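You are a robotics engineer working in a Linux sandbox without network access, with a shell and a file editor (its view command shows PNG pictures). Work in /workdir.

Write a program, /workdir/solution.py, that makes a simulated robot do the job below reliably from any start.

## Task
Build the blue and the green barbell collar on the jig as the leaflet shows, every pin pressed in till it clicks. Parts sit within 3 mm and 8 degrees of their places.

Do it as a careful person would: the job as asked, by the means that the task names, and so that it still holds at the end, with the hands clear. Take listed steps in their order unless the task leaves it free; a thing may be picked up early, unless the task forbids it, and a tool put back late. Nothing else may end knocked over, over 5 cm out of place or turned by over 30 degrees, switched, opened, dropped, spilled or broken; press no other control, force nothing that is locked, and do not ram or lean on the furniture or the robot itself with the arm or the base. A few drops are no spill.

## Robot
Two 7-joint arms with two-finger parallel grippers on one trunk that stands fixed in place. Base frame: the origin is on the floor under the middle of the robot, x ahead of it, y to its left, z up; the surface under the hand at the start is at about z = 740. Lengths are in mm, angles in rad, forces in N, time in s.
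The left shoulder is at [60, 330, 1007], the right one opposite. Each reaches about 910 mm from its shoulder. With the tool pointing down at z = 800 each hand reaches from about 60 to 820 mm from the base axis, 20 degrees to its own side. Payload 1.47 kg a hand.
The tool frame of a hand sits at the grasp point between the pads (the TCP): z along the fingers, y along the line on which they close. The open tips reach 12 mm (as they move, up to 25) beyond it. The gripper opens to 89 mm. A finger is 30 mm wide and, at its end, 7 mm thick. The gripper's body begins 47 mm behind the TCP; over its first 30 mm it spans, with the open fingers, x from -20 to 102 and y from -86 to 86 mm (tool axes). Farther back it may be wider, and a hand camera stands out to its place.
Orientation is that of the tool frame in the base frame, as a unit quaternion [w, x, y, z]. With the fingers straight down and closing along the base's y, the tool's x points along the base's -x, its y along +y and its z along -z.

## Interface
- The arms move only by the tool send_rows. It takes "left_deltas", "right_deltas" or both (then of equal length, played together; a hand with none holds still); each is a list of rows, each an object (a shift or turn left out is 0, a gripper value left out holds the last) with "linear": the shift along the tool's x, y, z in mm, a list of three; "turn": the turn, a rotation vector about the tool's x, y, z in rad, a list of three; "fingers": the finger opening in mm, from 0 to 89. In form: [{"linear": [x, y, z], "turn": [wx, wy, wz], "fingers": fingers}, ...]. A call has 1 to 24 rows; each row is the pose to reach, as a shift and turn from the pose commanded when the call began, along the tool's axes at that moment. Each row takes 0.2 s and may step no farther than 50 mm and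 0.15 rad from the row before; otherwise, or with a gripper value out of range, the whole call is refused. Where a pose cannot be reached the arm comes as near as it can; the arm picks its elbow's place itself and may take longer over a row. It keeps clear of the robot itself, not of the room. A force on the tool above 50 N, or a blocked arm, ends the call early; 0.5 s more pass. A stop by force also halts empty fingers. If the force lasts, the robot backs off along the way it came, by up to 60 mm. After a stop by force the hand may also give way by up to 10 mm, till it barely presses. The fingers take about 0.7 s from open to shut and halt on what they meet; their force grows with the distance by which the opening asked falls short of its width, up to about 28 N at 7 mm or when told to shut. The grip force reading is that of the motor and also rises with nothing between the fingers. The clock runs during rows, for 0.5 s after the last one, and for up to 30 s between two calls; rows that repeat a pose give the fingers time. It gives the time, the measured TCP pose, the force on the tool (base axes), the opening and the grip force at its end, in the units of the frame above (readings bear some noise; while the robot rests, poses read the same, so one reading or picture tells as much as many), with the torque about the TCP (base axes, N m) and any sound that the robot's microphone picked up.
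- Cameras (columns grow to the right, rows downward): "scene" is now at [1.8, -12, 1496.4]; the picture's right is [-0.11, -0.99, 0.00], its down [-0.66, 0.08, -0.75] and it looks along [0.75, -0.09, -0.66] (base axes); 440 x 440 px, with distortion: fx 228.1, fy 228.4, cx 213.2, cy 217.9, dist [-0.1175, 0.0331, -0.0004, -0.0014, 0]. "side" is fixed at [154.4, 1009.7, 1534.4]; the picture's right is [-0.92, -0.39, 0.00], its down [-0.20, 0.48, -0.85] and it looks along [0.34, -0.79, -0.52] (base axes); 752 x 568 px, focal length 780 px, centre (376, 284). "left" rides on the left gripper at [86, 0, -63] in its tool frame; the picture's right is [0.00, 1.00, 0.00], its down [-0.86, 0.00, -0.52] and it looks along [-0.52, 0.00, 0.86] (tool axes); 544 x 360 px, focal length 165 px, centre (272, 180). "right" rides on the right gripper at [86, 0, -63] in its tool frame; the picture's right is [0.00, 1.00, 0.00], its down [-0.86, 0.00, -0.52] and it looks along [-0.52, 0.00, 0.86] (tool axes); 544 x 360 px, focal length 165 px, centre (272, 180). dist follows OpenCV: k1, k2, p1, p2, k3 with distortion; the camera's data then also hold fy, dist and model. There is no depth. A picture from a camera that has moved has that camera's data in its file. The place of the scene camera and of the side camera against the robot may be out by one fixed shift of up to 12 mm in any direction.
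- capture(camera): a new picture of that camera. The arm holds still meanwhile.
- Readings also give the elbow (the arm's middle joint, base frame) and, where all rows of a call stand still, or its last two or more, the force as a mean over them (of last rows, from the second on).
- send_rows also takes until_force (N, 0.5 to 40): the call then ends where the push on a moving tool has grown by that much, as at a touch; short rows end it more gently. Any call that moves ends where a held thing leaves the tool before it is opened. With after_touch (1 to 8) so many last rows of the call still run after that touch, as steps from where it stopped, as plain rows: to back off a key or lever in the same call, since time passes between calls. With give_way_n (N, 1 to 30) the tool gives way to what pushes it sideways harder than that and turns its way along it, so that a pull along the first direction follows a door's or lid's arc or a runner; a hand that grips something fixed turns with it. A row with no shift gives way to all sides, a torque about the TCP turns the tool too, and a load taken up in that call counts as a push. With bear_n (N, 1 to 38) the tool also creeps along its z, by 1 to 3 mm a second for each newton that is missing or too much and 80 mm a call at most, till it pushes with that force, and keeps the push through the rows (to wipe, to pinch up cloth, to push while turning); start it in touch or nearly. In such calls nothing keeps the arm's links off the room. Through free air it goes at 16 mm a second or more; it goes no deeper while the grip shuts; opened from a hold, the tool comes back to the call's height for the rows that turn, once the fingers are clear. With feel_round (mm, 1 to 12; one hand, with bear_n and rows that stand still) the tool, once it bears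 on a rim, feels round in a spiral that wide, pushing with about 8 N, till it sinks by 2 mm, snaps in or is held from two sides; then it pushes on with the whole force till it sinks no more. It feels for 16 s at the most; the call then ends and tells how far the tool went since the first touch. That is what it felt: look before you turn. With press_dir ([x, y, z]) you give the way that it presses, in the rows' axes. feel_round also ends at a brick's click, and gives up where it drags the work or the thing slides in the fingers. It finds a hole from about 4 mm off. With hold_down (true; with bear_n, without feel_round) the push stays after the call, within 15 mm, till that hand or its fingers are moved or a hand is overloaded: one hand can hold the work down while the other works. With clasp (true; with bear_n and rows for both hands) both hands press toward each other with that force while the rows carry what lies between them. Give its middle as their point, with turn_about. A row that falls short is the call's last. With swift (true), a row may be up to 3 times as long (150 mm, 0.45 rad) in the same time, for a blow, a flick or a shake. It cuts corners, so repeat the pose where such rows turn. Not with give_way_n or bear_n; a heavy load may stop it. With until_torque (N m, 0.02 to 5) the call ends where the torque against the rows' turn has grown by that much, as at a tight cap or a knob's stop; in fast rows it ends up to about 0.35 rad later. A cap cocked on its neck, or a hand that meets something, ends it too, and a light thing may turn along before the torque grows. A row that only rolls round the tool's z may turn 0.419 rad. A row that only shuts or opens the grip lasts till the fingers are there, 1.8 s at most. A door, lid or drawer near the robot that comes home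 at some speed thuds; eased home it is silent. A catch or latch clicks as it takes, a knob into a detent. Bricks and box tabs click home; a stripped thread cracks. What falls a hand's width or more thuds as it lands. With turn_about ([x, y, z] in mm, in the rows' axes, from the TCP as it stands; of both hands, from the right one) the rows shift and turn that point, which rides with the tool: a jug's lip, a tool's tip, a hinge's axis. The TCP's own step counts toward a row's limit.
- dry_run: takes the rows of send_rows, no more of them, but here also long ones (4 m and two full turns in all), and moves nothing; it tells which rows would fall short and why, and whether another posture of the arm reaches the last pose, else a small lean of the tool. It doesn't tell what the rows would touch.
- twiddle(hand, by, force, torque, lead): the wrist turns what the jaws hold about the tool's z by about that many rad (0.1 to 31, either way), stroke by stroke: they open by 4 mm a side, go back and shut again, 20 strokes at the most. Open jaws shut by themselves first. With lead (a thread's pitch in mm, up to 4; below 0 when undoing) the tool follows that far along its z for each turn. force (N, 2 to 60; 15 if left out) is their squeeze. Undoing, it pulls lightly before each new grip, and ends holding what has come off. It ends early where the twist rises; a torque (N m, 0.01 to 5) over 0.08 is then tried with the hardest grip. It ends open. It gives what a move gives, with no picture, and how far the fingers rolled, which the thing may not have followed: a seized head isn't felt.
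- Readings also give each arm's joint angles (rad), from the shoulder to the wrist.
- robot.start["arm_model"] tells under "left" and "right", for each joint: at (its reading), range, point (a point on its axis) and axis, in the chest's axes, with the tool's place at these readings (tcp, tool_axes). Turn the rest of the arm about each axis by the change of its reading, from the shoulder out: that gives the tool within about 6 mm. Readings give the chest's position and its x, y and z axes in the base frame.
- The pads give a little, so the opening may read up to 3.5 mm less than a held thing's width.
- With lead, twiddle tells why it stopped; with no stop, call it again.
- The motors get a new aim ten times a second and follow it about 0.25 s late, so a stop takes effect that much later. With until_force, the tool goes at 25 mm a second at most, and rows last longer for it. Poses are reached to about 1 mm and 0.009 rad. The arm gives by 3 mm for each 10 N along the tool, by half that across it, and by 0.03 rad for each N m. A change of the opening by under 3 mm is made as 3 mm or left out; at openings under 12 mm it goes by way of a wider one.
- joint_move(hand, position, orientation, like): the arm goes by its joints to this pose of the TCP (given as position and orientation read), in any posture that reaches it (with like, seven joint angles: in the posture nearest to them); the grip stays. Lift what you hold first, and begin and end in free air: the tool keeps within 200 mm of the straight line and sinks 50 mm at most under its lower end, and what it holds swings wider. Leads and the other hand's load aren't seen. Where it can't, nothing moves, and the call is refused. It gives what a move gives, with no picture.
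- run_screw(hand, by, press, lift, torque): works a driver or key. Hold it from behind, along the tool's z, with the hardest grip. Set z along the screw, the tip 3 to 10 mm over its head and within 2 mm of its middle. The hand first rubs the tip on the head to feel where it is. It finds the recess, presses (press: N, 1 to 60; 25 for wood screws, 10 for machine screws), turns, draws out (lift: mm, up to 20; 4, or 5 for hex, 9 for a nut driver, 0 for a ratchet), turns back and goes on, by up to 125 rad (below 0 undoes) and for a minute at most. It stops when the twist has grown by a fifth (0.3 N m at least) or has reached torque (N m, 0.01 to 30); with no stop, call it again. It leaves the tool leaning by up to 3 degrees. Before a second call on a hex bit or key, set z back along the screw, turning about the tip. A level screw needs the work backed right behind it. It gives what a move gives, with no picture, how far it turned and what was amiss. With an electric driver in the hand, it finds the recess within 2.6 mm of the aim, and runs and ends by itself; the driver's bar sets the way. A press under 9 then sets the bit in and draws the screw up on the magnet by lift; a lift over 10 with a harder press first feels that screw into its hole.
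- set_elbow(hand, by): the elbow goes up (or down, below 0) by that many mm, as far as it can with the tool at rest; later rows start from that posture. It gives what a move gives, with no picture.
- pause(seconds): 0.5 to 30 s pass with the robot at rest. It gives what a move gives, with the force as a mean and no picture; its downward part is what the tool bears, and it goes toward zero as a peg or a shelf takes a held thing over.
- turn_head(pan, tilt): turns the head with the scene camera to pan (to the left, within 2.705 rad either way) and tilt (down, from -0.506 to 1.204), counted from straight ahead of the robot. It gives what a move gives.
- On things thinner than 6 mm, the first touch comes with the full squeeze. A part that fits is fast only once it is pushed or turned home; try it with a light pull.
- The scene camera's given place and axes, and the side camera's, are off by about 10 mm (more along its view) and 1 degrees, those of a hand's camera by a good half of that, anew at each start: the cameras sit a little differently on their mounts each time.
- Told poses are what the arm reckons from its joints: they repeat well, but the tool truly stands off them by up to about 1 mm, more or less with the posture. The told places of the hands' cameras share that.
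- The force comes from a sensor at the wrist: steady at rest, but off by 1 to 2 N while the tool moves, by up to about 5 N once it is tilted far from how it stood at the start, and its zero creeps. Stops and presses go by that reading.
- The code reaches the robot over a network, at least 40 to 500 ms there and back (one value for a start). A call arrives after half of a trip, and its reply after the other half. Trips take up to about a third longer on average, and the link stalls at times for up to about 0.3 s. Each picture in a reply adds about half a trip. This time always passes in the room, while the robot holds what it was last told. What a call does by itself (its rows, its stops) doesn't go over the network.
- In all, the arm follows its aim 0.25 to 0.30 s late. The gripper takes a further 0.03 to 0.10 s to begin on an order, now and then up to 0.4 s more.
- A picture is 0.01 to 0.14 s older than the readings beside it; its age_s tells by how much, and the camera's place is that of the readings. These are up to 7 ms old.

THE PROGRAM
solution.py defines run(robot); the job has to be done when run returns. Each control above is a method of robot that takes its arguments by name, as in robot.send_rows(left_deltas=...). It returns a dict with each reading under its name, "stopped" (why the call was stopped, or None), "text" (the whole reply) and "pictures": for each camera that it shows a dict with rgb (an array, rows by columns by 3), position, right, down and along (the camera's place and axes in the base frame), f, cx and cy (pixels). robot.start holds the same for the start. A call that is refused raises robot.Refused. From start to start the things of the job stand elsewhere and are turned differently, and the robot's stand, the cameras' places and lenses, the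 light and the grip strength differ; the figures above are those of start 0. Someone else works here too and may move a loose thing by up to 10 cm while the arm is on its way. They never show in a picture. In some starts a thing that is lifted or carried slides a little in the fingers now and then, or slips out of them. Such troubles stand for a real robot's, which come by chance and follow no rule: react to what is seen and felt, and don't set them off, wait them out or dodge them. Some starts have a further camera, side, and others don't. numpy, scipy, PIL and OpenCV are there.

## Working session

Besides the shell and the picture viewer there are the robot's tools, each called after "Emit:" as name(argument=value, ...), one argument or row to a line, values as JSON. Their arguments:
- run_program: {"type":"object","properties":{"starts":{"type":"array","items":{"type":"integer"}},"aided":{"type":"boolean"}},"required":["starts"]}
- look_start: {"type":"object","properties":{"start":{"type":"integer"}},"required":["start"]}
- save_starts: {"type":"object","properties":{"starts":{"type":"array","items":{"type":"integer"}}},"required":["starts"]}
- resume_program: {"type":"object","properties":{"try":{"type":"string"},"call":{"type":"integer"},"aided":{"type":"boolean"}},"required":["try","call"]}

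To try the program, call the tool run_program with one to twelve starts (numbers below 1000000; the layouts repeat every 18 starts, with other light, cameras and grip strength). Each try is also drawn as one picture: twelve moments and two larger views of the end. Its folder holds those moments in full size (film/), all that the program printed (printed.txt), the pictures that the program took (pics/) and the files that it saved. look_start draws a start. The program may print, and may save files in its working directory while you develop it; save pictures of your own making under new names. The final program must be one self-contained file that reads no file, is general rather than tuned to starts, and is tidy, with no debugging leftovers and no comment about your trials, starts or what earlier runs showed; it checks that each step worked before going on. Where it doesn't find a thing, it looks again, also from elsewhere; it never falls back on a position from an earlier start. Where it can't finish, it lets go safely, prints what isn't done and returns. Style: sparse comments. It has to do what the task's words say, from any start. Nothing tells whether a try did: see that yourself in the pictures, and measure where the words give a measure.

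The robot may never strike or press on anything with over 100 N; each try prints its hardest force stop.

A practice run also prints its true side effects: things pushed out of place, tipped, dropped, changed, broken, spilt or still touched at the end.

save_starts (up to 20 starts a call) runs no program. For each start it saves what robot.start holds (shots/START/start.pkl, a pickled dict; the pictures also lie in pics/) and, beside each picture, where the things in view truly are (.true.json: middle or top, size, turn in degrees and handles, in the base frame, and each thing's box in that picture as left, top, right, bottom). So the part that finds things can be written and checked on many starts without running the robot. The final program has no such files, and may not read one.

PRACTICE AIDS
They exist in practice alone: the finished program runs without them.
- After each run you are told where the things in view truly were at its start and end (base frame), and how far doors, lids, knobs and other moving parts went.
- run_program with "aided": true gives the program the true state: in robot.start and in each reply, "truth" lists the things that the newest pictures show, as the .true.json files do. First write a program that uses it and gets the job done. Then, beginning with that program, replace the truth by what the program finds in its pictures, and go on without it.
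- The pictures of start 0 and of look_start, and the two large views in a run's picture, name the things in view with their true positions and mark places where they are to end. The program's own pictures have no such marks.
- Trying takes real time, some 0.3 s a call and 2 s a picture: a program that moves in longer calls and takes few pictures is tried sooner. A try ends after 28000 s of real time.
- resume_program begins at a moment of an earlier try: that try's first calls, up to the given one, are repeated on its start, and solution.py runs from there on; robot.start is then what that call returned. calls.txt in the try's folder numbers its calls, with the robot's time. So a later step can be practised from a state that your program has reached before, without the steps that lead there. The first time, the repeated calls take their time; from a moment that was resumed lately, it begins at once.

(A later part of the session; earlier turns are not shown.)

```bash
cd /workdir && cat src/a_geo.py src/b_shapes.py
```

```text
"""Builds the blue and the green barbell collar on the jig, in the leaflet's order.

Lengths are in mm, angles in rad unless called degrees, poses are 4 x 4 matrices in the base frame.
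"""
import contextlib
import functools
import itertools
from collections import namedtuple

import cv2
import numpy as np
from scipy.spatial import ConvexHull
from scipy.spatial.transform import Rotation

X, Y, Z = np.eye(3)
inv, norm, rad = np.linalg.inv, np.linalg.norm, np.radians


class Setback(Exception):
    """A step did not work out, but may be tried again."""


class OutOfReach(Setback):
    """The arm cannot get to a pose."""


class Deadlock(Exception):
    """The job cannot go on."""


# ---------------------------------------------------------------- poses

def frame(axes, place):
    pose = np.eye(4)
    pose[:3, :3], pose[:3, 3] = axes, place
    return pose


def shift(place):
    return frame(np.eye(3), place)


def turn(vector):
    return frame(cv2.Rodrigues(np.array(vector, float))[0], 0)


def flat(x, y, z, yaw):
    return shift((x, y, z)) @ turn(yaw * Z)


def about(point, motion):
    """Shifts by motion[:3] and turns by motion[3:] about the point."""
    return shift(point + motion[:3]) @ turn(motion[3:]) @ shift(-point)


def turn_of(pose):
    return Rotation.from_matrix(pose[:3, :3]).as_rotvec()


def moved(pose, points):
    return points @ pose[:3, :3].T + pose[:3, 3]


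def unit(vectors):
    return vectors / (norm(vectors, axis=-1, keepdims=True) + 1e-9)


def wrap(angle):
    return (angle + np.pi) % (2 * np.pi) - np.pi


def swing(start, end):
    """The least turn that takes one direction to another."""
    axis = np.cross(start, end)
    if norm(axis) < 1e-6:
        axis = 1e-9 * X
    return axis / norm(axis) * np.arctan2(norm(axis), start @ end)


def lattice(*spans):
    return np.stack(np.meshgrid(*spans, indexing='ij'), -1).reshape(-1, len(spans)).astype(float)


def round_kernel(radius):
    return cv2.getStructuringElement(cv2.MORPH_ELLIPSE, (2 * radius + 1, 2 * radius + 1))


DOWN = turn(np.pi * Y)


# ---------------------------------------------------------------- shapes

def polar(radius, degrees):
    return radius * np.stack([np.cos(rad(degrees)), np.sin(rad(degrees))], -1)


def bearing(vector):
    return np.degrees(np.arctan2(vector[1], vector[0]))


def arc(centre, radius, start, end, count):
    return centre + polar(radius, np.linspace(start, end, count))


def disc(centre, radius):
    return arc(centre, radius, 0, 360, 49 if radius > 15 else 25)[:-1]


def box(x0, x1, y0, y1):
    return np.array([(x0, y0), (x1, y0), (x1, y1), (x0, y1)], float)


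def spun(outline, degrees):
    return np.array(outline, float) @ turn(rad(degrees) * Z)[:2, :2].T


def capsule(start, end, radius):
    way = bearing(np.subtract(end, start))
    return np.vstack([arc(end, radius, way - 90, way + 90, 9), arc(start, radius, way + 90, way + 270, 9)])


def prism(outline, low, high, top=None):
    """The lower and the upper rim of an upright prism or frustum, anticlockwise."""
    way = 1 if cv2.contourArea(np.float32(outline), True) > 0 else -1
    return tuple(np.c_[rim[::way], np.full(len(rim), z)]
                 for rim, z in ((outline, low), (outline if top is None else top, high)))


class Solid:
    """A shape made of prisms, with marks (outlines of holes) on their upper faces."""
    CELL = 0.3

    def __init__(self, prisms, marks=(), step=1.5, grain=1.2):
        corners = np.vstack([rim for rims in prisms for rim in rims])
        self.low, self.high = corners.min(0), corners.max(0)
        self.levels = np.unique(corners[:, 2])
        width, depth = ((self.high - self.low)[:2] / self.CELL).astype(int) + 5
        self.slabs = np.zeros((len(self.levels) + 1, depth, width), np.uint8)
        for rims in prisms:
            slim = min(rims, key=lambda rim: np.ptp(rim[:, 0]))
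            outline = np.int32(np.round(((slim - self.low)[:, :2] / self.CELL + 2) * 16))
            for k in np.nonzero((self.levels > rims[0][0, 2]) & (self.levels <= rims[1][0, 2]))[0]:
                cv2.fillPoly(self.slabs[k], [outline], 1, shift=4)
        cells = lattice(*[np.linspace(a + .1, b - .1, int((b - a) / grain) + 2) for a, b in zip(self.low, self.high)])
        cells = cells[self.holds(cells)]
        buried = np.all([self.holds(cells + way * grain) for way in (X, Y, Z, -X, -Y, -Z)], 0)
        self.middle, self.skin = cells.mean(0), cells[~buried]
        self.radius = norm(corners - self.middle, axis=1).max()
        self.hull = corners[ConvexHull(corners).vertices]
        edges = [edge for rims in prisms for edge in self.prism_edges(*rims, step)]
        for outline, z in marks:
            points, runs, _ = self.along_rim(prism(outline, z, z)[0], step)
            edges.append((points, runs, 0 * runs + Z, 0 * runs + Z, np.ones(len(runs), bool)))
        self.points, self.runs, self.face_a, self.face_b, self.sharp = map(np.concatenate, zip(*edges))

    def holds(self, points):
        cell = np.rint((points[..., :2] - self.low[:2]) / self.CELL + 2).astype(int)
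        return self.slabs[np.searchsorted(self.levels, points[..., 2]), cell[..., 1].clip(0, self.slabs.shape[1] - 1),
                          cell[..., 0].clip(0, self.slabs.shape[2] - 1)] > 0

    @staticmethod
    def along_rim(rim, step):
        sides = np.roll(rim, -1, 0) - rim
        ends = np.r_[0, np.cumsum(norm(sides, axis=1))]
        count = max(12, int(ends[-1] / step))
        way = (np.arange(count) + .5) / count * ends[-1]
        side = np.searchsorted(ends, way) - 1
        runs = unit(sides[side])
        return rim[side] + runs * (way - ends[side])[:, None], runs, side

    def prism_edges(self, low, top, step):
        """Points on the exposed convex edges, each with its direction, its two faces' normals and its sharpness."""
        sides = unit(np.roll(low, -1, 0) - low)
        faces = unit(np.cross(sides, top - low))
        for rim, up in ((low, -Z), (top, Z)):
            points, runs, side = self.along_rim(rim, step)
            aside = .7 * (np.cross(runs, Z) - up)
            free = ~self.holds(points + aside) & ~self.holds(points - aside)
            yield points[free], runs[free], faces[side][free], 0 * runs[free] + up, free[free]
        count = int((top - low)[0, 2] / step)
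        corner = np.repeat(np.nonzero(np.cross(np.roll(sides, 1, 0), sides)[:, 2] > 0)[0], count)
        share = (np.arange(len(corner)) % max(count, 1) + .5) / max(count, 1)
        runs, before, after = (top - low)[corner], faces[corner - 1], faces[corner]
        points = low[corner] + runs * share[:, None]
        free = ~self.holds(points + .7 * before) & ~self.holds(points + .7 * after)
        yield points[free], unit(runs[free]), before[free], after[free], np.sum(before * after, 1)[free] < .6

    def rests(self):
        """The ways in which it can lie on the level 0, the usual one first."""
        planes, poses = ConvexHull(self.hull).equations, []
        heights = -planes[:, 3] - planes[:, :3] @ self.middle
        for k in np.argsort(heights + 99 * (planes[:, 2] > -.99)):
            down = planes[k, :3]
            foot = self.middle + down * heights[k]
            if (planes[:, :3] @ foot + planes[:, 3]).max() < .02 and all(pose[2, :3] @ down > -.93 for pose in poses):
                poses.append(shift(-planes[k, 3] * Z) @ turn(swing(down, -Z)))
        return poses

    def edges_from(self, eye):
        """Creases and outlines that face the eye, and points just clear of them."""
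        front_a, front_b = (np.sum(face * (eye - self.points), 1) > 0 for face in (self.face_a, self.face_b))
        keep = (front_a != front_b) | (self.sharp & front_a)
        points = self.points[keep]
        return points, self.runs[keep], points + .7 * unit(self.face_a[keep] + self.face_b[keep])


# Collar parts share one frame: its origin is the foot of the jig's boss, x points right and y away.
BORE, RIM, HALF, TOP = 29.05, 38.86, 19.5, 39.5
KNUCKLES = polar(41.93, np.array([150, 30]))
POST, EYE = np.array([-16.75, -46]), np.array([16.75, -46])
HANDLE = np.array([(-26.3, -45.5), (-36, -38.8), (-47.8, -25), (-57.25, -18.2)])
SLOTS = {'hinge jaw': 90, 'catch jaw': 206.8, 'lever jaw': 333.2}
BOSS_TOP, PLATE, PITCH = 19.5, 10, 46
PIN_LENGTH, HEAD, PAD_HEIGHT = 42, 9, 40


def jaw_wall(start, end, slot, cuts=()):
    """Outline of a jaw's wall between two bearings, cut back around the given knuckles."""
    rays = arc(0, 1, start, end, 100)
    outer = np.full(len(rays), RIM)
    for knuckle in cuts:
        depth = (rays @ knuckle) ** 2 - knuckle @ knuckle + 9.3 ** 2
        outer = np.where(depth > 0, np.minimum(outer, rays @ knuckle - np.sqrt(abs(depth))), outer)
    groove = [(10.56, 27.06), (10.56, 29.07), (4.82, 29.07), (6.62, 33.98)]
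    groove = spun([(-x, y) for x, y in groove] + groove[::-1], slot - 90)
    return np.vstack([rays * outer[:, None], arc(0, BORE, end, slot + 21.3, 14)[:-1], groove,
                      arc(0, BORE, slot - 21.3, start, 14)[1:]])


def hinge_jaw():
    walls = [prism(jaw_wall(31.2, 148.8, 90), 0, HALF), prism(jaw_wall(31.2, 148.8, 90, KNUCKLES), HALF, TOP)]
    return Solid(walls + [prism(disc(k, 8.4), 0, HALF) for k in KNUCKLES], [(disc(k, 3.1), HALF) for k in KNUCKLES])


def side_jaw(with_post):
    mirror = np.array([1 if with_post else -1, 1])
    lug = np.vstack([arc(POST, 8.4, 160.3, 340.3, 13), POST + spun([(-14, 8.9), (-14, -8.9)], 250.3)])
    span = (151.2, 264.8, SLOTS['catch jaw'])
    prisms = [prism(jaw_wall(*span, KNUCKLES[:1]) * mirror, 0, 20.4), prism(jaw_wall(*span) * mirror, 20.4, TOP),
              prism(disc(KNUCKLES[0] * mirror, 8.4), 20.4, TOP), prism(lug * mirror, 0, 19.3)]
    marks = [(disc(KNUCKLES[0] * mirror, 3.1), TOP)]
    if with_post:
        prisms += [prism(disc(POST, 4.05), 19.3, 35.9), prism(disc(POST, 4.05), 35.9, 37.7, disc(POST, 2.6))]
    else:
        marks.append((disc(EYE, 3.1), 19.3))
    return Solid(prisms, marks)


def locking_lever():
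    notch = np.vstack([arc(POST, 9.5, 119.5, 423.5, 30), arc(POST, 4.45, 1.5, -178.5, 12)]) - (0, .9)
    bars = [capsule(EYE, (-7.9, -50.35), 4.57)] + [capsule(a, b, 4.56) for a, b in zip(HANDLE, HANDLE[1:])]
    return Solid([prism(outline, 0, HALF) for outline in [disc(EYE, 8.5), notch] + bars], [(disc(EYE, 3.05), HALF)])


def hinge_pin():
    """The origin lies under the head."""
    tip = HEAD - PIN_LENGTH
    return Solid([prism(disc(0, 5.9), 0, HEAD), prism(disc(0, 2.85), tip + 4, 0),
                  prism(disc(0, 1.4), tip, tip + 4, disc(0, 2.85))], step=1.0, grain=0.8)


def rubber_pad():
    """The origin lies at the foot of the plate's back, y points to the dovetail."""
    prisms = []
    for full, slim in ((box(-10, 10, -3, 0), box(-7.8, 7.8, -3, 0)),
                       (np.array([(-4.3, 0), (4.3, 0), (6, 5), (-6, 5)]),
                        np.array([(-2.6, 0), (2.6, 0), (4, 4.5), (-4, 4.5)]))):
        prisms += [prism(slim, 0, 2.2, full), prism(full, 2.2, 37.8), prism(full, 37.8, PAD_HEIGHT, slim)]
    return Solid(prisms, step=1.2, grain=0.9)


def jig_plate():
    prisms = [prism(box(-140, 140, -78, 62), -9.4, -1.2)]
    for boss in ((-70, 0), (70, 0)):
        prisms += [prism(disc(boss, 25.05), -1.2, 17.3), prism(disc(boss, 25.05), 17.3, BOSS_TOP, disc(boss, 23.1))]
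    return Solid(prisms, [(disc(screw, 3.55), .5) for screw in lattice((-131, 131), (-69, 53))], 3, 2)


def pad_rack():
    holes = [(disc(((k - 2.5) * PITCH, 48.2), 3.6), 34.9) for k in range(6)]
    return Solid([prism(box(-138, 138, -13.7, 34.3), 0, 15.9), prism(box(-138, 138, 34.3, 62.1), 0, 34.9)], holes, 3, 2)


def leaflet_board(height):
    """The leaflet up to that height, with the frames printed in its lowest row."""
    frames = [box(-203, 0, 10, 97), box(0, 203, 10, 97), box(32, 170, 14, 82)]
    return Solid([prism(box(-212, 212, 3, height), -3, 0)], [(outline, 0) for outline in frames], 6, 3)


SOLIDS = {'jig': jig_plate(), 'rack': pad_rack(), 'leaflet': leaflet_board(308), 'leaflet row': leaflet_board(97),
          'hinge jaw': hinge_jaw(), 'catch jaw': side_jaw(True), 'lever jaw': side_jaw(False),
          'lever': locking_lever(), 'pin': hinge_pin(), 'pad': rubber_pad()}


class Thing:
    def __init__(self, kind, colour, pose):
        self.kind, self.colour, self.pose = kind, colour, pose
        self.solid = SOLIDS[kind]

    @property
    def middle(self):
        return moved(self.pose, self.solid.middle)
```

```bash
cd /workdir && cat src/c_vision.py src/d_arm.py
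```

```text
# ---------------------------------------------------------------- pictures

CAMERA = frame(np.array([(0, 1, 0), (-.85586, 0, -.51721), (-.51721, 0, .85586)]).T, (86.15, 0, -62.7))
FINGER_PROFILE = ([(-.6, 1), (8.5, 1), (8.5, -19), (-.6, -19)], [(-.6, -17), (15, -17), (19, -41), (-.6, -41)],
                  [(2, -38), (22, -36), (40, -58), (42, -75), (2, -55)])
RAY = np.r_[0:10:.7, 10:130:1.6]


def fingertip(gap):
    """How far the fingertips reach beyond the TCP."""
    return np.sqrt(55 ** 2 - (35.465 - (89 - gap) / 2) ** 2) - 29.84


class View:
    """A picture from a hand camera. 'slip' corrects the place that the arm reckoned."""

    def __init__(self, arm, picture, gap):
        left, _, right = np.linalg.svd(np.array([picture[axis] for axis in ('right', 'down', 'along')]).T)
        self.told = frame(left @ right, picture['position']) @ inv(CAMERA)
        self.arm, self.gap, self.slip = arm, gap, np.zeros(3)
        self.focal, self.centre = picture['f'], np.array([picture['cx'], picture['cy']]) - .5
        self.image = cv2.GaussianBlur(np.float32(picture['rgb']), (0, 0), .6)
        self.size = np.array(self.image.shape[1::-1])
        self.maps, self.masked = {}, (None, None)

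    @property
    def tool(self):
        return shift(self.slip + self.arm.offset) @ self.told

    @property
    def camera(self):
        return self.tool @ self.arm.mount

    def pixels(self, points):
        return self.centre + self.focal * points[..., :2] / np.maximum(points[..., 2:], 1)

    def project(self, points):
        return self.pixels(moved(inv(self.camera), points))

    def shows(self, pixels, border=2):
        return ((pixels > border) & (pixels < self.size - 1 - border)).all(-1)

    def ray_to(self, pixel, level):
        """The point at that height which the pixel shows."""
        camera = self.camera
        ray = camera[:3, :3] @ np.r_[pixel - self.centre, self.focal]
        return camera[:3, 3] + ray * (level - camera[2, 3]) / min(ray[2], -1)

    def sees(self, points, hidden=None):
        """The share of the points that lie in the picture, and neither behind the gripper nor in the hidden part."""
        pixels = self.project(points)
        free = self.gripper_mask() == 0 if hidden is None else (self.gripper_mask() | hidden) == 0
        return free[tuple(np.int32(np.round(pixels[self.shows(pixels), ::-1])).T)].sum() / len(points)

    def cover(self, things, margin):
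        """The pixels that the things take up."""
        mask = np.zeros(self.image.shape[:2], np.uint8)
        for thing in things:
            pixels = self.project(moved(thing.pose, thing.solid.skin))
            mask[tuple(np.int32(np.round(pixels[self.shows(pixels, -.4), ::-1])).T)] = 1
        return cv2.dilate(cv2.morphologyEx(mask, cv2.MORPH_CLOSE, round_kernel(3)), round_kernel(margin))

    def gripper_mask(self):
        if self.masked[0] is self.arm.mount:
            return self.masked[1]
        mask, tip, half = np.zeros(self.image.shape[:2], np.uint8), fingertip(self.gap), self.gap / 2
        blocks = [lattice((-38, 39), (-55, 55), (-53, -75))]
        for side in (-1, 1):
            links = [[(half + y, tip + z) for y, z in outline] for outline in FINGER_PROFILE]
            links.append([(half + 2, tip - 42), (half + 40, tip - 58), (48, -88), (10, -76)])
            blocks += [np.array([(x, side * y, z) for x in (-wide, wide) for y, z in link])
                       for link, wide in zip(links, (17, 17, 20, 21))]
        for block in blocks:
            outline = self.pixels(moved(inv(self.arm.mount), block)).clip(-3000, 3000)
            cv2.fillConvexPoly(mask, cv2.convexHull(np.int32(np.round(outline))), 1)
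        self.masked = self.arm.mount, mask
        return mask

    def trace(self, thing, others, border):
        """The thing's edge points (in its own frame) that the camera can see, their pixels and the normals there."""
        camera = self.camera
        points, runs, clear = thing.solid.edges_from(moved(inv(thing.pose), camera[:3, 3]))
        clear = moved(thing.pose, clear)
        pixels = self.project(moved(thing.pose, points))
        keep = np.nonzero(self.shows(pixels, border))[0]
        covered = self.gripper_mask()[tuple(np.int32(np.round(pixels[keep, ::-1])).T)] > 0
        keep = keep[~covered | (moved(inv(self.tool), clear[keep])[:, 0] > 18)]
        for other in [thing] + [other for other in others if other is not thing]:
            start, towards = clear[keep], unit(camera[:3, 3] - clear[keep])
            along = np.sum((other.middle - start) * towards, 1).clip(0, RAY[-1])
            near = norm(start + towards * along[:, None] - other.middle, axis=1) < other.solid.radius
            rays = start[near, None] + towards[near, None] * RAY[:, None]
            near[near] = other.solid.holds(moved(inv(other.pose), rays)).any(1)
            keep = keep[~near]
        ahead = self.project(moved(thing.pose, points[keep] + .1 * runs[keep]))
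        return points[keep], pixels[keep], unit(ahead - pixels[keep])[:, ::-1] * (1, -1)

    def find_steps(self, pixels, normals, reach):
        """How far along each normal the picture has an edge, and a weight for its contrast."""
        way = np.arange(-reach - 1, reach + 1.01, .5)
        line = pixels[:, None] + normals[:, None] * way[:, None]
        aside = .7 * normals[:, None, ::-1] * (1, -1)
        profile = sum(cv2.remap(self.image, np.float32(line + s * aside), None, cv2.INTER_CUBIC) for s in (-1, 1)) / 2
        slope = norm(profile[:, 2:] - profile[:, :-2], axis=2)
        before, here, after, way = slope[:, :-2], slope[:, 1:-1], slope[:, 2:], way[2:-2]
        score = np.where((here > before) & (here >= after), here ** .6 * np.exp(-(way / reach) ** 2), 0)
        best = np.arange(len(score)), score.argmax(1)
        before, here, after = before[best], here[best], after[best]
        offset = way[best[1]] + .25 * (before - after) / np.minimum(before - 2 * here + after, -1e-6)
        found = (score[best] > 0) & (here > 2)
        return np.where(found, offset, reach), np.where(found, np.minimum(here / 12, 1), 0)

    def material(self, colour):
        """For each pixel, from 0 to 1, how much it looks like that material."""
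        if not self.maps:
            pixels = self.image[self.gripper_mask() == 0][::7]
            light = pixels.mean(1)
            grey = pixels[(np.ptp(pixels, axis=1) < .4 * light) & (light >= np.percentile(light, 60))]
            white = np.median(grey if len(grey) > 100 else pixels, 0) + 1
            red, green, blue = cv2.split(np.float32(self.image / white))

            def over(a, b, low, high):
                return (((a - b) / (a + b + .06) - low) / (high - low)).clip(0, 1)
            self.maps = {'blue': over(blue, red, .08, .17) * over(blue, green, .03, .08),
                         'green': over(green, red, .06, .13) * over(green, blue, .02, .06),
                         'red': over(red, green, .09, .18) * over(blue - .25 * green, green - .25 * red, -.06, 0),
                         'wood': over(red, blue, .08, .18) * over(green, blue, .02, .07) * over(green, red, -.3, -.22)}
            plain, bright = 1 - sum(self.maps.values()).clip(0, 1), np.maximum(np.maximum(red, green), blue)
            self.maps['black'] = plain * over(1, bright, .3, .42)
            light = np.uint8(self.image.mean(2).clip(0, 255))
            level = np.float32(cv2.medianBlur(light, 27))
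            self.maps['steel'] = plain * (cv2.GaussianBlur(abs(light - level), (0, 0), 1) / (level + 30) / .06 - .4).clip(0, 1)
        return self.maps[colour]

    def ground(self, image, centre, half, cell):
        """Resamples an image onto a level square (rows along x, columns along y); also tells which cells show."""
        steps = np.arange(-int(half / cell), int(half / cell) + 1) * cell
        pixels = self.project(centre + lattice(steps, steps, [0])).reshape(len(steps), -1, 2)
        pixels = np.float32(pixels.clip(-9, 9999))
        known = cv2.remap(1 - self.gripper_mask(), pixels, None, cv2.INTER_NEAREST)
        return cv2.remap(image, pixels, None, cv2.INTER_LINEAR), known


def adjust(put, spread, pairs, scene, reaches):
    """Fits the numbers that put() applies, with their expected spread, so that each (view, thing) pair's
    edges lie on the picture's. Returns the share of edge points that agree, and their count."""
    numbers, prior = np.zeros(len(spread)), np.array(spread, float) ** -2
    share = count = 0
    for reach in reaches:
        put(numbers)
        found = []
        for view, thing in pairs:
            points, pixels, normals = view.trace(thing, scene, reach + 3)
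            if len(points) > 3:
                found.append((view, thing, points, pixels, normals) + view.find_steps(pixels, normals, reach))
        if not found:
            return 0, 0
        offsets, weights = (np.concatenate([item[k] for item in found]) for k in (5, 6))
        slopes = np.zeros((len(offsets), len(numbers)))
        for k, probe in enumerate(np.eye(len(numbers)) * 1e-4):
            put(numbers + probe)
            slopes[:, k] = np.concatenate([np.sum((view.project(moved(thing.pose, points)) - pixels) * normals, 1)
                                           for view, thing, points, pixels, normals, _, _ in found]) / 1e-4
        step = 0 * numbers
        for width in np.array([3, 3, 2, 1, 1, 1]) * max(.3, .15 * reach):
            weighted = slopes.T * weights / (1 + ((offsets - slopes @ step) / width) ** 2)
            step = np.linalg.solve(weighted @ slopes + np.diag(prior), weighted @ offsets - prior * numbers)
        numbers += step
        share, count = np.mean((abs(offsets - slopes @ step) < .7) & (weights > 0)), len(offsets)
    put(numbers)
    return share, count


def fit_pose(thing, views, scene, reaches, spread=(20, 20, 1e-3, 1e-5, 1e-5, .5)):
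    """Moves the thing onto its edges in the views; by default it stays level at its height."""
    start, middle = thing.pose, thing.middle

    def put(motion):
        thing.pose = about(middle, motion) @ start
    return adjust(put, spread, [(view, thing) for view in views], scene, reaches)


def support(thing, views, scene):
    """The share of the thing's visible edge points that lie on a clear edge in the views, and their count."""
    hits = [np.zeros(0)]
    for view in views:
        points, pixels, normals = view.trace(thing, scene, 5)
        if len(points):
            offsets, weights = view.find_steps(pixels, normals, 2)
            hits.append(weights * (abs(offsets) < .8))
    hits = np.concatenate(hits)
    return hits.sum() / max(len(hits), 20), len(hits)


def cast(eye, points, spot, cell):
    """Where the rays from the eye through the points meet the spot's level, in cells from the spot."""
    hits = eye + (points - eye) * ((eye[2] - spot[2]) / np.maximum(eye[2] - points[:, 2], 20))[:, None]
    return (hits - spot)[:, :2] / cell


def scatter(cells, values, size):
    grid = np.zeros((2 * size + 1, 2 * size + 1) + values.shape[1:], np.float32)
    keep = (abs(cells) < size).all(1)
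    np.add.at(grid, tuple(np.int32(np.round(cells[keep] + size)).T), values[keep])
    return grid


def doubled(vectors):
    """Directions with their angle doubled, so that opposite ones agree."""
    x, y = np.moveaxis(unit(vectors), -1, 0)
    return np.stack([x * x - y * y, 2 * x * y], -1)


class OutlineCue:
    """Matches a shape's outline with the patches of one material."""

    def __init__(self, colour):
        self.colour = colour

    def ground(self, view, spot, half, cell):
        likeness, known = view.ground(view.material(self.colour), spot, half, cell)
        return np.float32((2 * likeness - 1) * known)

    def stencil(self, eye, solid, pose, spot, cell, limit):
        cells = cast(eye, moved(pose, solid.skin), spot, cell)
        size = min(limit, int(abs(cells).max()) + 5)
        inside = np.zeros((2 * size + 1, 2 * size + 1), np.uint8)
        inside[tuple(np.int32(np.round(cells.clip(-size, size) + size)).T)] = 1
        inside = cv2.morphologyEx(inside, cv2.MORPH_CLOSE, round_kernel(1))
        around = cv2.dilate(inside, round_kernel(3)) - inside
        return np.float32(inside / inside.sum() - around / max(around.sum(), 1)) / 2


class EdgeCue:
    """Matches the directions of a shape's edges with those in the picture."""

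    def ground(self, view, spot, half, cell):
        light, known = view.ground(np.log(view.image.mean(2) + 10), spot, half, cell)
        slope = np.dstack([cv2.Sobel(light, -1, 0, 1), cv2.Sobel(light, -1, 1, 0)]) / 8
        weight = np.tanh(norm(slope, axis=2) / .03) ** 2 * cv2.erode(known, round_kernel(2))
        return cv2.GaussianBlur(np.float32(doubled(slope) * weight[..., None]), (0, 0), .7)

    def stencil(self, eye, solid, pose, spot, cell, limit):
        points, runs, _ = solid.edges_from(moved(inv(pose), eye))
        cells = cast(eye, moved(pose, points), spot, cell)
        ways = cast(eye, moved(pose, points + .1 * runs), spot, cell) - cells
        return scatter(cells, -doubled(ways) / len(cells), min(limit, int(abs(cells).max()) + 2))


def match(views, cue, solid, stances, centre, leeway, cell=2.0):
    """Slides the solid in each stance over the ground near the centre: (score, pose), the best first."""
    results, grounds = [], {}
    slack, limit = int(leeway / cell), int(2 * solid.radius / cell) + 6
    for stance in stances:
        middle = moved(stance, solid.middle)
        spot = np.r_[centre[:2], round(middle[2])]
        if spot[2] not in grounds:
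            grounds[spot[2]] = [cue.ground(view, spot, (slack + limit + .5) * cell, cell) for view in views]
        pose, scores = shift((spot - middle) * (1, 1, 0)) @ stance, 0
        for view, ground in zip(views, grounds[spot[2]]):
            stencil = cue.stencil(view.camera[:3, 3], solid, pose, spot, cell, limit)
            window = slice(limit - len(stencil) // 2, 2 * slack + limit + len(stencil) // 2 + 1)
            scores = scores + cv2.matchTemplate(ground[window, window], stencil, cv2.TM_CCORR) / len(views)
        best = np.array(np.unravel_index(scores.argmax(), scores.shape))
        results.append((float(scores.max()), shift(np.r_[(best - slack) * cell, 0]) @ pose))
    return sorted(results, key=lambda result: -result[0])


# ---------------------------------------------------------------- arms

def stance_of(pose):
    """Splits a tool pose into its place, its lean from straight down and its yaw."""
    lean = swing(-Z, pose[:3, 2])
    upright = turn(-lean) @ pose @ DOWN
    return np.r_[pose[:3, 3], lean[:2], np.arctan2(upright[1, 0], upright[0, 0])]


def pose_of(stance):
    return shift(stance[:3]) @ turn((stance[3], stance[4], 0)) @ turn(stance[5] * Z) @ DOWN


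def steps_between(start, end, stride=45, twist=.14):
    """Stances from after the start to the end, no farther apart than a row may step."""
    way = end - start
    count = int(max(norm(way[:3]) / stride, (norm(way[3:5]) + abs(way[5])) / twist)) + 1
    return [start + way * k / count for k in range(1, count + 1)]


def row(start, pose):
    step = inv(start) @ pose
    return {'linear': step[:3, 3].tolist(), 'turn': turn_of(step).tolist()}


class Link:
    """The robot and its latest readings."""

    def __init__(self, robot):
        self.robot, self.readings, self.clicks = robot, robot.start, 0

    def call(self, control, **arguments):
        try:
            self.readings = getattr(self.robot, control)(**arguments)
        except self.robot.Refused as refusal:
            raise Setback(f'{control} was refused: {refusal}') from None
        self.clicks += any(sound in str(self.readings.get('heard')) for sound in ('snap', 'click'))
        return self.readings


class Arm:
    def __init__(self, link, side):
        self.link, self.side, self.sign = link, side, 1 if side == 'left' else -1
        start = link.robot.start
        self.shoulder = (np.array(start['chest position'])
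                         + np.array(start['arm_model'][side]['point'][1]) @ np.array(start['chest axes']))
        self.waiting = flat(300, self.sign * 560, 1020, self.sign * rad(90)) @ DOWN
        self.mount, self.offset, self.bias, self.skews = CAMERA, np.zeros(3), np.zeros(3), []
        self.load, self.held, self.width = None, None, 0

    def read(self, name):
        return np.array(self.link.readings[f'{self.side}_{name}'], float)

    @property
    def gap(self):
        return float(self.read('finger_gap'))

    @property
    def waits(self):
        return norm((self.pose - self.waiting)[:3, 3]) < 40

    @property
    def holds(self):
        return self.load is not None and abs(self.gap - self.width) < 3

    @property
    def pose(self):
        w, x, y, z = self.read('orientation')
        return frame(Rotation.from_quat((x, y, z, w)).as_matrix(), self.read('position') + self.bias + self.offset)

    def wrist(self, pose):
        """Roughly where the sixth joint lies and how far the seventh is turned, with the elbow up."""
        back = pose[:3, 3] - 247 * pose[:3, 2]
        out = unit((back - self.shoulder) * (1, 1, 0))
        line = back - 70 * out - self.shoulder
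        slope = np.arctan2(line[2], line @ out) - np.arccos(np.clip((norm(line) ** 2 + 34600) / (702 * norm(line)), -1, 1))
        towards = -out * np.cos(slope + .45) - Z * np.sin(slope + .45)
        towards = unit(towards - pose[:3, 2] * (towards @ pose[:3, 2]))
        roll = np.arctan2(towards @ pose[:3, 1], towards @ pose[:3, 0])
        return back + 76 * towards, wrap(self.sign * roll - np.pi)

    def stretch(self, pose):
        return norm(self.wrist(pose)[0] - self.shoulder)

    def strain(self, pose):
        """A cost that grows near the ends of the arm's reach and of the wrist's turn."""
        joint, roll = self.wrist(pose)
        stretch = norm(joint - self.shoulder)
        if not 230 < stretch < 643 or abs(roll) > 2.95:
            return np.inf
        return max(0, stretch - 610) / 25 + max(0, 300 - stretch) / 40 + 2 * max(0, abs(roll) - 2.4)

    def wound(self, start, roll, pose):
        """The pose as a stance, with the yaw that keeps the wrist within its turn on the way there."""
        end = stance_of(pose)
        end[5] = start[5] + wrap(end[5] - start[5])
        for share in np.linspace(0, 1, 7):
            roll += wrap(self.wrist(pose_of(start + (end - start) * share))[1] - roll)
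        end[5] += self.sign * (wrap(roll) - roll)
        return end

    def stances(self, poses):
        """The present stance and those of the poses."""
        chain, roll = [stance_of(self.pose)], self.read('joint angles')[6]
        for pose in poses:
            chain.append(self.wound(chain[-1], roll, pose))
            roll = self.wrist(pose)[1]
        return chain

    def reaches(self, chain):
        """Whether the arm, as it stands, could follow the chain of stances."""
        legs = [(a, b) for a, b in zip(chain, chain[1:]) if norm(b - a) > 1e-3]
        for twist in (.5, .8, 1.2, 2):
            poses = [pose_of(step) for a, b in legs for step in steps_between(a, b, 900, twist)]
            if len(poses) <= 24:
                break
        try:
            answer = self.link.robot.dry_run(**{f'{self.side}_deltas': [row(self.pose, pose) for pose in poses]})
        except self.link.robot.Refused as refusal:
            LOG('dry run refused', refusal)
            return True
        if answer.get(f'{self.side} hand would fall short'): LOG('   dry', len(poses), self.read('joint angles'), answer['text'][:250])
        return not answer.get(f'{self.side} hand would fall short')

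    def run(self, chain, fingers=None, rest=0, stride=45, **options):
        """Moves through a chain of stances. Returns why it was stopped, if it was."""
        poses = [pose_of(step) for a, b in zip(chain, chain[1:]) for step in steps_between(a, b, stride)]
        poses += poses[-1:] * rest
        aim, grip = pose_of(chain[0]), {} if fingers is None else {'fingers': float(np.clip(fingers, 0, 89))}
        while poses:
            batch, poses = poses[:22], poses[22:]
            rows = {f'{self.side}_deltas': [{**row(aim, pose), **grip} for pose in batch]}
            stopped = self.link.call('send_rows', **rows, **options)['stopped']
            if stopped:
                return stopped
            aim = batch[-1]
            if norm(self.pose[:3, 3] - aim[:3, 3]) > 25:
                return 'the arm fell short'
        return None

    def move(self, pose, fingers=None, rest=0, stride=45):
        stopped = self.run(self.stances([pose]), fingers, rest, stride)
        if stopped:
            raise Setback(stopped)

    def settle(self, pose, within=.3):
        """Moves to a pose nearby and corrects what the arm misses it by."""
        for _ in range(4):
            stopped = self.run(self.stances([pose]), rest=1, stride=5, until_force=4)
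            if stopped:
                raise Setback('the hand met something' if 'as was asked' in stopped else stopped)
            miss = inv(pose) @ self.pose
            if norm(miss[:3, 3]) < within and norm(turn_of(miss)) < within / 50:
                return
        if norm(miss[:3, 3]) > 2.5:
            raise Setback('the arm does not reach its pose')

    def feel(self, way, force, stride=5):
        """Shifts the tool till it meets that force. Returns how far it stayed from the end of the way."""
        end = shift(way) @ self.pose
        stopped = self.run(self.stances([end]), stride=stride, until_force=force)
        if stopped and 'as was asked' not in stopped:
            raise Setback(stopped)
        return float((end - self.pose)[:3, 3] @ unit(way))

    def press(self, depth, force):
        """Pushes straight down till it clicks, at most that far and that hard, and backs off. Returns how far it got.

        Under load the arm creeps sideways and would drag the work along, so each short step steers against that."""
        start, zero, clicks = self.pose[:3, 3], self.read('force'), self.link.clicks
        asked = gone = load = np.zeros(3)
        while self.link.clicks == clicks and load[2] < force and -gone[2] < depth and -asked[2] < depth + 1.5 * force:
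            step = np.r_[(.15 * load - .6 * gone)[:2].clip(-1.5, 1.5), -2.2]
            self.move(shift(step) @ self.pose, rest=2)
            asked, gone, load = asked + step, self.pose[:3, 3] - start, self.read('force') - zero
            LOG('  push', gone, load, self.link.clicks - clicks)
        self.move(shift(gone - asked + 2 * Z) @ self.pose, stride=6)
        return -gone[2]

    def grip(self, opening):
        self.link.call('send_rows', **{f'{self.side}_deltas': [{'fingers': float(np.clip(opening, 0, 89))}] * 2})
        return self.gap

    def unfold(self):
        """Goes to the waiting place by the joints, which leaves the elbow up."""
        x, y, z, w = Rotation.from_matrix(self.waiting[:3, :3]).as_quat()
        self.link.call('joint_move', hand=self.side, position=self.waiting[:3, 3].tolist(), orientation=[w, x, y, z],
                       like=[-.15, -.35, 0, 2.3, 0, 1.2, -1.9])

    def look(self):
        view = View(self, self.link.robot.capture(camera=self.side)['pictures'][self.side], self.gap)
        self.skews.append(view.told[:3, 3] - self.read('position'))
        self.trust(view)
        return view

    def trust(self, view):
        """Reckons the tool's place from now on as the view does."""
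        self.bias = np.median(self.skews, 0) + view.slip
```

```bash
cd /workdir && cat src/e_room.py src/f_bench.py
```

```text
# ---------------------------------------------------------------- room to move

RING = np.c_[np.vstack([(0, 0), polar(1, np.arange(0, 360, 45))]), np.zeros(9)]
BODY = np.vstack([lattice(*[np.linspace(a, b, int((b - a) / 14) + 2) for a, b in block]) for block in (
    ((-38, 38), (-55, 55), (-160, -53)), ((38, 102), (-50, 50), (-95, -47)),
    ((-90, -38), (-35, 35), (-170, -110)), ((-48, 48), (-48, 48), (-290, -160)))])
BODY = BODY[np.unique(np.r_[ConvexHull(BODY).vertices, np.nonzero(BODY[:, 2] > -70)[0], np.arange(0, len(BODY), 3)])]
FINGER = lattice(np.linspace(-16, 16, 11), (0, .5, 1), np.r_[0:20:3, 20:76:7])


def finger_points(gap):
    wide, share, back = FINGER.T
    points = np.c_[wide, gap / 2 + share * np.interp(back, (0, 36, 58, 75), (7, 21.5, 40, 42)), fingertip(gap) - back]
    return np.vstack([points, points * (1, -1, 1)])


class Relief:
    """The heights of the table and of the things on it, on a 1 mm grid."""
    CORNER, SIZE = np.array([100, -850]), np.array([1100, 1700])

    def __init__(self, ground, things):
        heights = ground.copy()
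        for thing in things:
            points = moved(thing.pose, np.vstack([thing.solid.skin, thing.solid.points]))
            np.maximum.at(heights, self.cells(points), np.float32(points[:, 2]))
        self.fine = cv2.morphologyEx(heights, cv2.MORPH_CLOSE, np.ones((5, 5), np.uint8))
        self.coarse = cv2.dilate(self.fine, np.ones((17, 17), np.uint8))

    def cells(self, points):
        cells = np.rint(points[..., :2] - self.CORNER).astype(int).clip(0, self.SIZE - 1)
        return cells[..., 0], cells[..., 1]

    def above(self, points, margin=None):
        """How high the points are above what is under them, or within the margin of that."""
        if margin is None:
            return float((points[:, 2] - self.coarse[self.cells(points)]).min())
        return float((points[:, 2] - self.fine[self.cells(points + margin * RING[:, None])]).min())

    def room(self, pose, gap):
        """How far the fingers keep from things as they come down to the pose; below 0 if the hand does not fit."""
        fingers, room = moved(pose, finger_points(gap)), -1
        if self.above(moved(pose, BODY)) > 6:
            for margin in (0, 1, 2, 3, 4.5, 6):
                if self.above(fingers, margin) < 0:
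                    break
                room = margin
        return room

    def route(self, arm, chain, points, floor):
        """Stances from the first to the last of the chain that keep the points above the floor and clear of things."""
        start, end = chain
        routes = []
        for back in (0, 40, 90, 150, 220):
            ends = [start, end] if back == 0 else [start, start - np.r_[back, np.zeros(5)], end - np.r_[back, np.zeros(5)], end]
            steps = [start] + [step for a, b in zip(ends, ends[1:]) for step in steps_between(a, b, 12)]
            clouds = [moved(pose_of(step), points) for step in steps]
            level = max(step[2] + 10 - min(self.above(cloud), cloud[:, 2].min() - floor) for step, cloud in zip(steps, clouds))
            raised = [np.r_[step[:2], max(step[2], level), step[3:]] for step in ends]
            path = [step for a, b in zip(raised, raised[1:]) for step in steps_between(a, b)]
            stiff = sum(arm.stretch(pose_of(step)) > 646 or arm.stretch(pose_of(step)) < 200 for step in path)
            routes.append((level + .3 * back + 40 * stiff, back, raised))
            if level < min(start[2], end[2]) + 10 and not stiff:
                break
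        return [start] + min(routes)[2] + [end]


def gaze(target, distance, yaw, pitch):
    """A tool pose whose camera has the target in clear view, ahead of the fingers."""
    slant = np.interp(distance, (110, 170), (.08, .35))
    sight = CAMERA[:3, 3] + distance * np.array([-np.sin(slant), 0, np.cos(slant)])
    return shift(target) @ turn(yaw * Z) @ DOWN @ turn(pitch * Y) @ shift(-sight)


# ---------------------------------------------------------------- what is on the table

JAWS = tuple(SLOTS)
KINDS = {'blue': JAWS, 'green': JAWS, 'red': ('lever',)}
RESTS = {kind: SOLIDS[kind].rests() for kind in JAWS + ('lever', 'pad')}
RESTS['pin'] = [shift(5.97 * Z) @ turn(rad(-84) * Y)]


class Bench:
    """The table with the jig, the rack, the leaflet, the loose parts and the fitted ones."""
    SIDES, FRONT, BACK = 440, -290, 320
    LEAN = turn(rad(60) * X)

    def __init__(self, jig_pose):
        self.jig = Thing('jig', '', jig_pose)
        self.rack = Thing('rack', 'wood', jig_pose @ shift((0, -188, -PLATE)))
        self.leaflet, self.loose, self.fitted, self.hints, self.floor = None, [], [], [], None

    @property
    def table(self):
        return self.jig.pose[2, 3] - PLATE

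    @property
    def things(self):
        return [thing for thing in (self.jig, self.rack, self.leaflet) if thing] + self.loose + self.fitted

    def spot(self, x, y):
        """A point on the table, given in the jig's axes."""
        return moved(self.jig.pose, np.array([x, y, -PLATE]))

    def ground(self):
        """Heights to keep above: the table, whatever stands beside it, and the wall behind."""
        key = self.leaflet is None, round(self.table, 1)
        if self.floor is None or self.floor[0] != key:
            x, y = (start + np.arange(count, dtype=np.float32) for start, count in zip(Relief.CORNER, Relief.SIZE))
            aside, away = (a * x[:, None] + b * y + c for a, b, _, c in inv(self.jig.pose)[:2])
            slope = ((away - 62) * 1.75).clip(0, 280) * ((abs(aside) > self.SIDES + 20) | (abs(aside) < 300) & key[0])
            heights = np.maximum.reduce([slope, 70 * (abs(aside) > self.SIDES + 20), 700 * (away > self.BACK)])
            self.floor = key, np.float32(self.table + heights)
        return self.floor[1]

    def relief(self, *left_out):
        return Relief(self.ground(), [thing for thing in self.things if thing not in left_out])

    def find_leaflet(self, views):
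        row = Thing('leaflet row', '', None)
        stances = [self.jig.pose @ flat(0, 0, -PLATE, rad(degrees)) @ self.LEAN for degrees in range(-8, 9, 2)]
        _, row.pose = max((match(views, EdgeCue(), row.solid, stances, self.spot(*place), 24, 3)[0]
                           for place in lattice(range(-120, 121, 40), (105, 145, 185))), key=lambda found: found[0])
        share, count = fit_pose(row, views, [self.jig], (6, 4, 3, 2))
        LOG('leaflet', share, count, (inv(self.jig.pose) @ row.pose)[:3, 3], bearing((inv(self.jig.pose) @ row.pose)[:3, 0]))
        if share > .4:
            self.leaflet = Thing('leaflet', '', row.pose)

    def level_at(self, point):
        """The height of the jig's plate or else of the table there."""
        x, y, _ = moved(inv(self.jig.pose), point)
        return self.table + PLATE * (abs(x) < 140 and -78 < y < 62)

    def patches(self, view, colour):
        """Places on the table where the view shows that colour and no known thing accounts for it, with their areas."""
        known = [thing for thing in self.things if thing.colour == colour or thing.kind == 'leaflet']
        mask = np.uint8(view.material(colour) > .5) & ~view.cover(known, 4) & ~view.gripper_mask()
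        _, _, stats, centres = cv2.connectedComponentsWithStats(cv2.morphologyEx(mask, cv2.MORPH_OPEN, round_kernel(1)))
        for pixels, centre in zip(stats[1:, 4], centres[1:]):
            spot = view.ray_to(centre, self.table + 15)
            x, y, _ = moved(inv(self.jig.pose), spot)
            distance = norm(spot - view.camera[:3, 3])
            if abs(x) < self.SIDES and self.FRONT < y < self.BACK and distance < 480 and pixels * (distance / view.focal) ** 2 > 200:
                yield pixels, spot

    def best_views(self, views, spot, radius, count=3):
        """The views that show most of the surroundings of the spot, from nearest."""
        ring = spot + radius * RING
        worth = [view.sees(ring, view.cover([self.leaflet] if self.leaflet else [], 0)) ** 2 / norm(spot - view.camera[:3, 3]) for view in views]
        return [views[k] for k in np.argsort(worth)[::-1][:count] if worth[k] > .3 * max(worth)]

    def agreement(self, thing, views):
        """How well the thing's outline fits the patches of its colour."""
        inside, around = [], []
        for view in views:
            like, free = view.material(thing.colour), view.gripper_mask() == 0
            free &= view.cover([other for other in self.things[3:] if other is not thing], 2) == 0
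            core, wider = view.cover([thing], 0) > 0, view.cover([thing], 4) > 0
            inside.append(like[core & free])
            around.append(like[wider & ~core & free])
        inside, around = np.concatenate(inside), np.concatenate(around)
        return inside.mean() - around.mean() if min(len(inside), len(around)) > 30 else 0

    def identify(self, views, spot, colour):
        """The part of that colour that lies at the spot, if one fits there."""
        views, best = self.best_views(views, spot, 35), (0, None)
        for toppled in (False, True):
            guesses = []
            for kind in KINDS[colour]:
                for rest in RESTS[kind][1:] if toppled else RESTS[kind][:1]:
                    stances = [flat(0, 0, self.level_at(spot), rad(degrees)) @ rest for degrees in range(0, 360, 10)]
                    guesses += [(score, Thing(kind, colour, pose))
                                for score, pose in match(views, OutlineCue(colour), SOLIDS[kind], stances, spot, 36)[:2]]
            for score, thing in sorted(guesses, key=lambda guess: -guess[0])[:4]:
                share, _ = fit_pose(thing, views, self.things, (5, 4, 3, 2, 2))
                agreement = self.agreement(thing, views)
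                best = max(best, (share * agreement, thing), key=lambda pair: pair[0])
            if best[0] > .55:
                break
        return best[1] if best[0] > .4 else None

    def discover(self, views):
        """Adds the coloured parts that the views show and that are not yet known."""
        for colour in KINDS:
            tried = []
            while True:
                patches = [patch for view in views for patch in self.patches(view, colour)
                           if all(norm(patch[1] - spot) > 25 for spot in tried)]
                if not patches:
                    break
                tried.append(max(patches, key=lambda patch: patch[0])[1])
                thing = self.identify(views, tried[-1], colour)
                LOG('patch', colour, tried[-1], thing and (thing.kind, thing.pose[2, 2].round(1)))
                if thing:
                    self.loose.append(thing)

    def glints(self, views, on_jig=False):
        """Places where the views agree on something small and colourless that is not yet known, the clearest first."""
        centre = self.spot(0, 0) + (4 + PLATE * on_jig) * Z
        cells = centre + lattice(range(-450, 451, 2), range(-450, 451, 2), [0]).reshape(451, 451, 3)
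        total, places = 0, []
        for view in views:
            free = 1 - view.cover(self.things[on_jig:], 3)
            layers, known = view.ground(np.dstack([view.material('steel') * free, free]), centre, 450, 2)
            total = total + layers * (known * (200 / norm(cells - view.camera[:3, 3], axis=2)) ** 3)[..., None]
        x, y, _ = moved(inv(self.jig.pose), cells).transpose(2, 0, 1)
        within = (abs(x) < 140) & (y > -78) & (y < 62) if on_jig else (abs(x) < self.SIDES - 15) & (y > self.FRONT + 18) & (y < self.BACK - 20)
        peaks = cv2.GaussianBlur(np.float32(total[..., 0] / (total[..., 1] + .08) * within), (0, 0), 3.5)
        while peaks.max() > .3:
            places.append((peaks.max(), cells[np.unravel_index(peaks.argmax(), peaks.shape)]))
            peaks[norm(cells - places[-1][1], axis=2) < 28] = 0
        return places

    def identify_pin(self, views, spot):
        """The pin that lies at the spot in these close views, if there is one."""
        stances = [flat(0, 0, self.level_at(spot), rad(degrees)) @ RESTS['pin'][0] for degrees in range(0, 360, 8)]
        found = match(views, EdgeCue(), SOLIDS['pin'], stances, spot, 24, 1)
        reverse = [guess for guess in found if guess[1][:3, 2] @ found[0][1][:3, 2] < -.8]
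        guesses = []
        for score, pose in found[:2] + reverse[:1]:
            pin = Thing('pin', 'steel', pose)
            fit_pose(pin, views, self.things, (3, 2, 2), (2, 2, 1e-3, 1e-5, 1e-5, .1))
            guesses.append((score + support(pin, views, self.things)[0], pin))
        worth, pin = max(guesses, key=lambda guess: guess[0])
        LOG('pin', spot, [round(guess[0], 2) for guess in guesses], pin.middle, SHOW(views[0], [pin], 'pin'))
        apart = all(norm(pin.middle - other.middle) > 7 for other in self.loose)
        return pin if worth > .62 and apart else None

    def refresh(self, view):
        """Forgets the coloured parts that have left their places in the view, and adds those that have turned up."""
        for thing in [thing for thing in self.loose if thing.colour in KINDS]:
            hidden = view.cover([other for other in self.things[1:] if other is not thing and other.middle[2] > thing.middle[2] - 8], 0)
            if norm(thing.middle - view.camera[:3, 3]) < 300 and view.sees(moved(thing.pose, thing.solid.skin[::9]), hidden) > .6:
                if self.agreement(thing, [view]) < .3:
                    LOG('gone', thing.kind, thing.middle, self.agreement(thing, [view]), SHOW(view, [thing], 'gone'))
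                    self.loose.remove(thing)
        self.discover([view])

    def anchor(self, view, load):
        """Corrects the view's place by what it shows of the jig and of the parts on it."""
        def put(slip):
            view.slip = slip.copy()
        near = [thing for thing in self.fitted if thing.kind in JAWS and norm(thing.middle - view.camera[:3, 3]) < 220]
        return adjust(put, (1.5, 1.5, 1), [(view, thing) for thing in [self.jig] + near], self.things + load, (4, 3, 2, 2))
```

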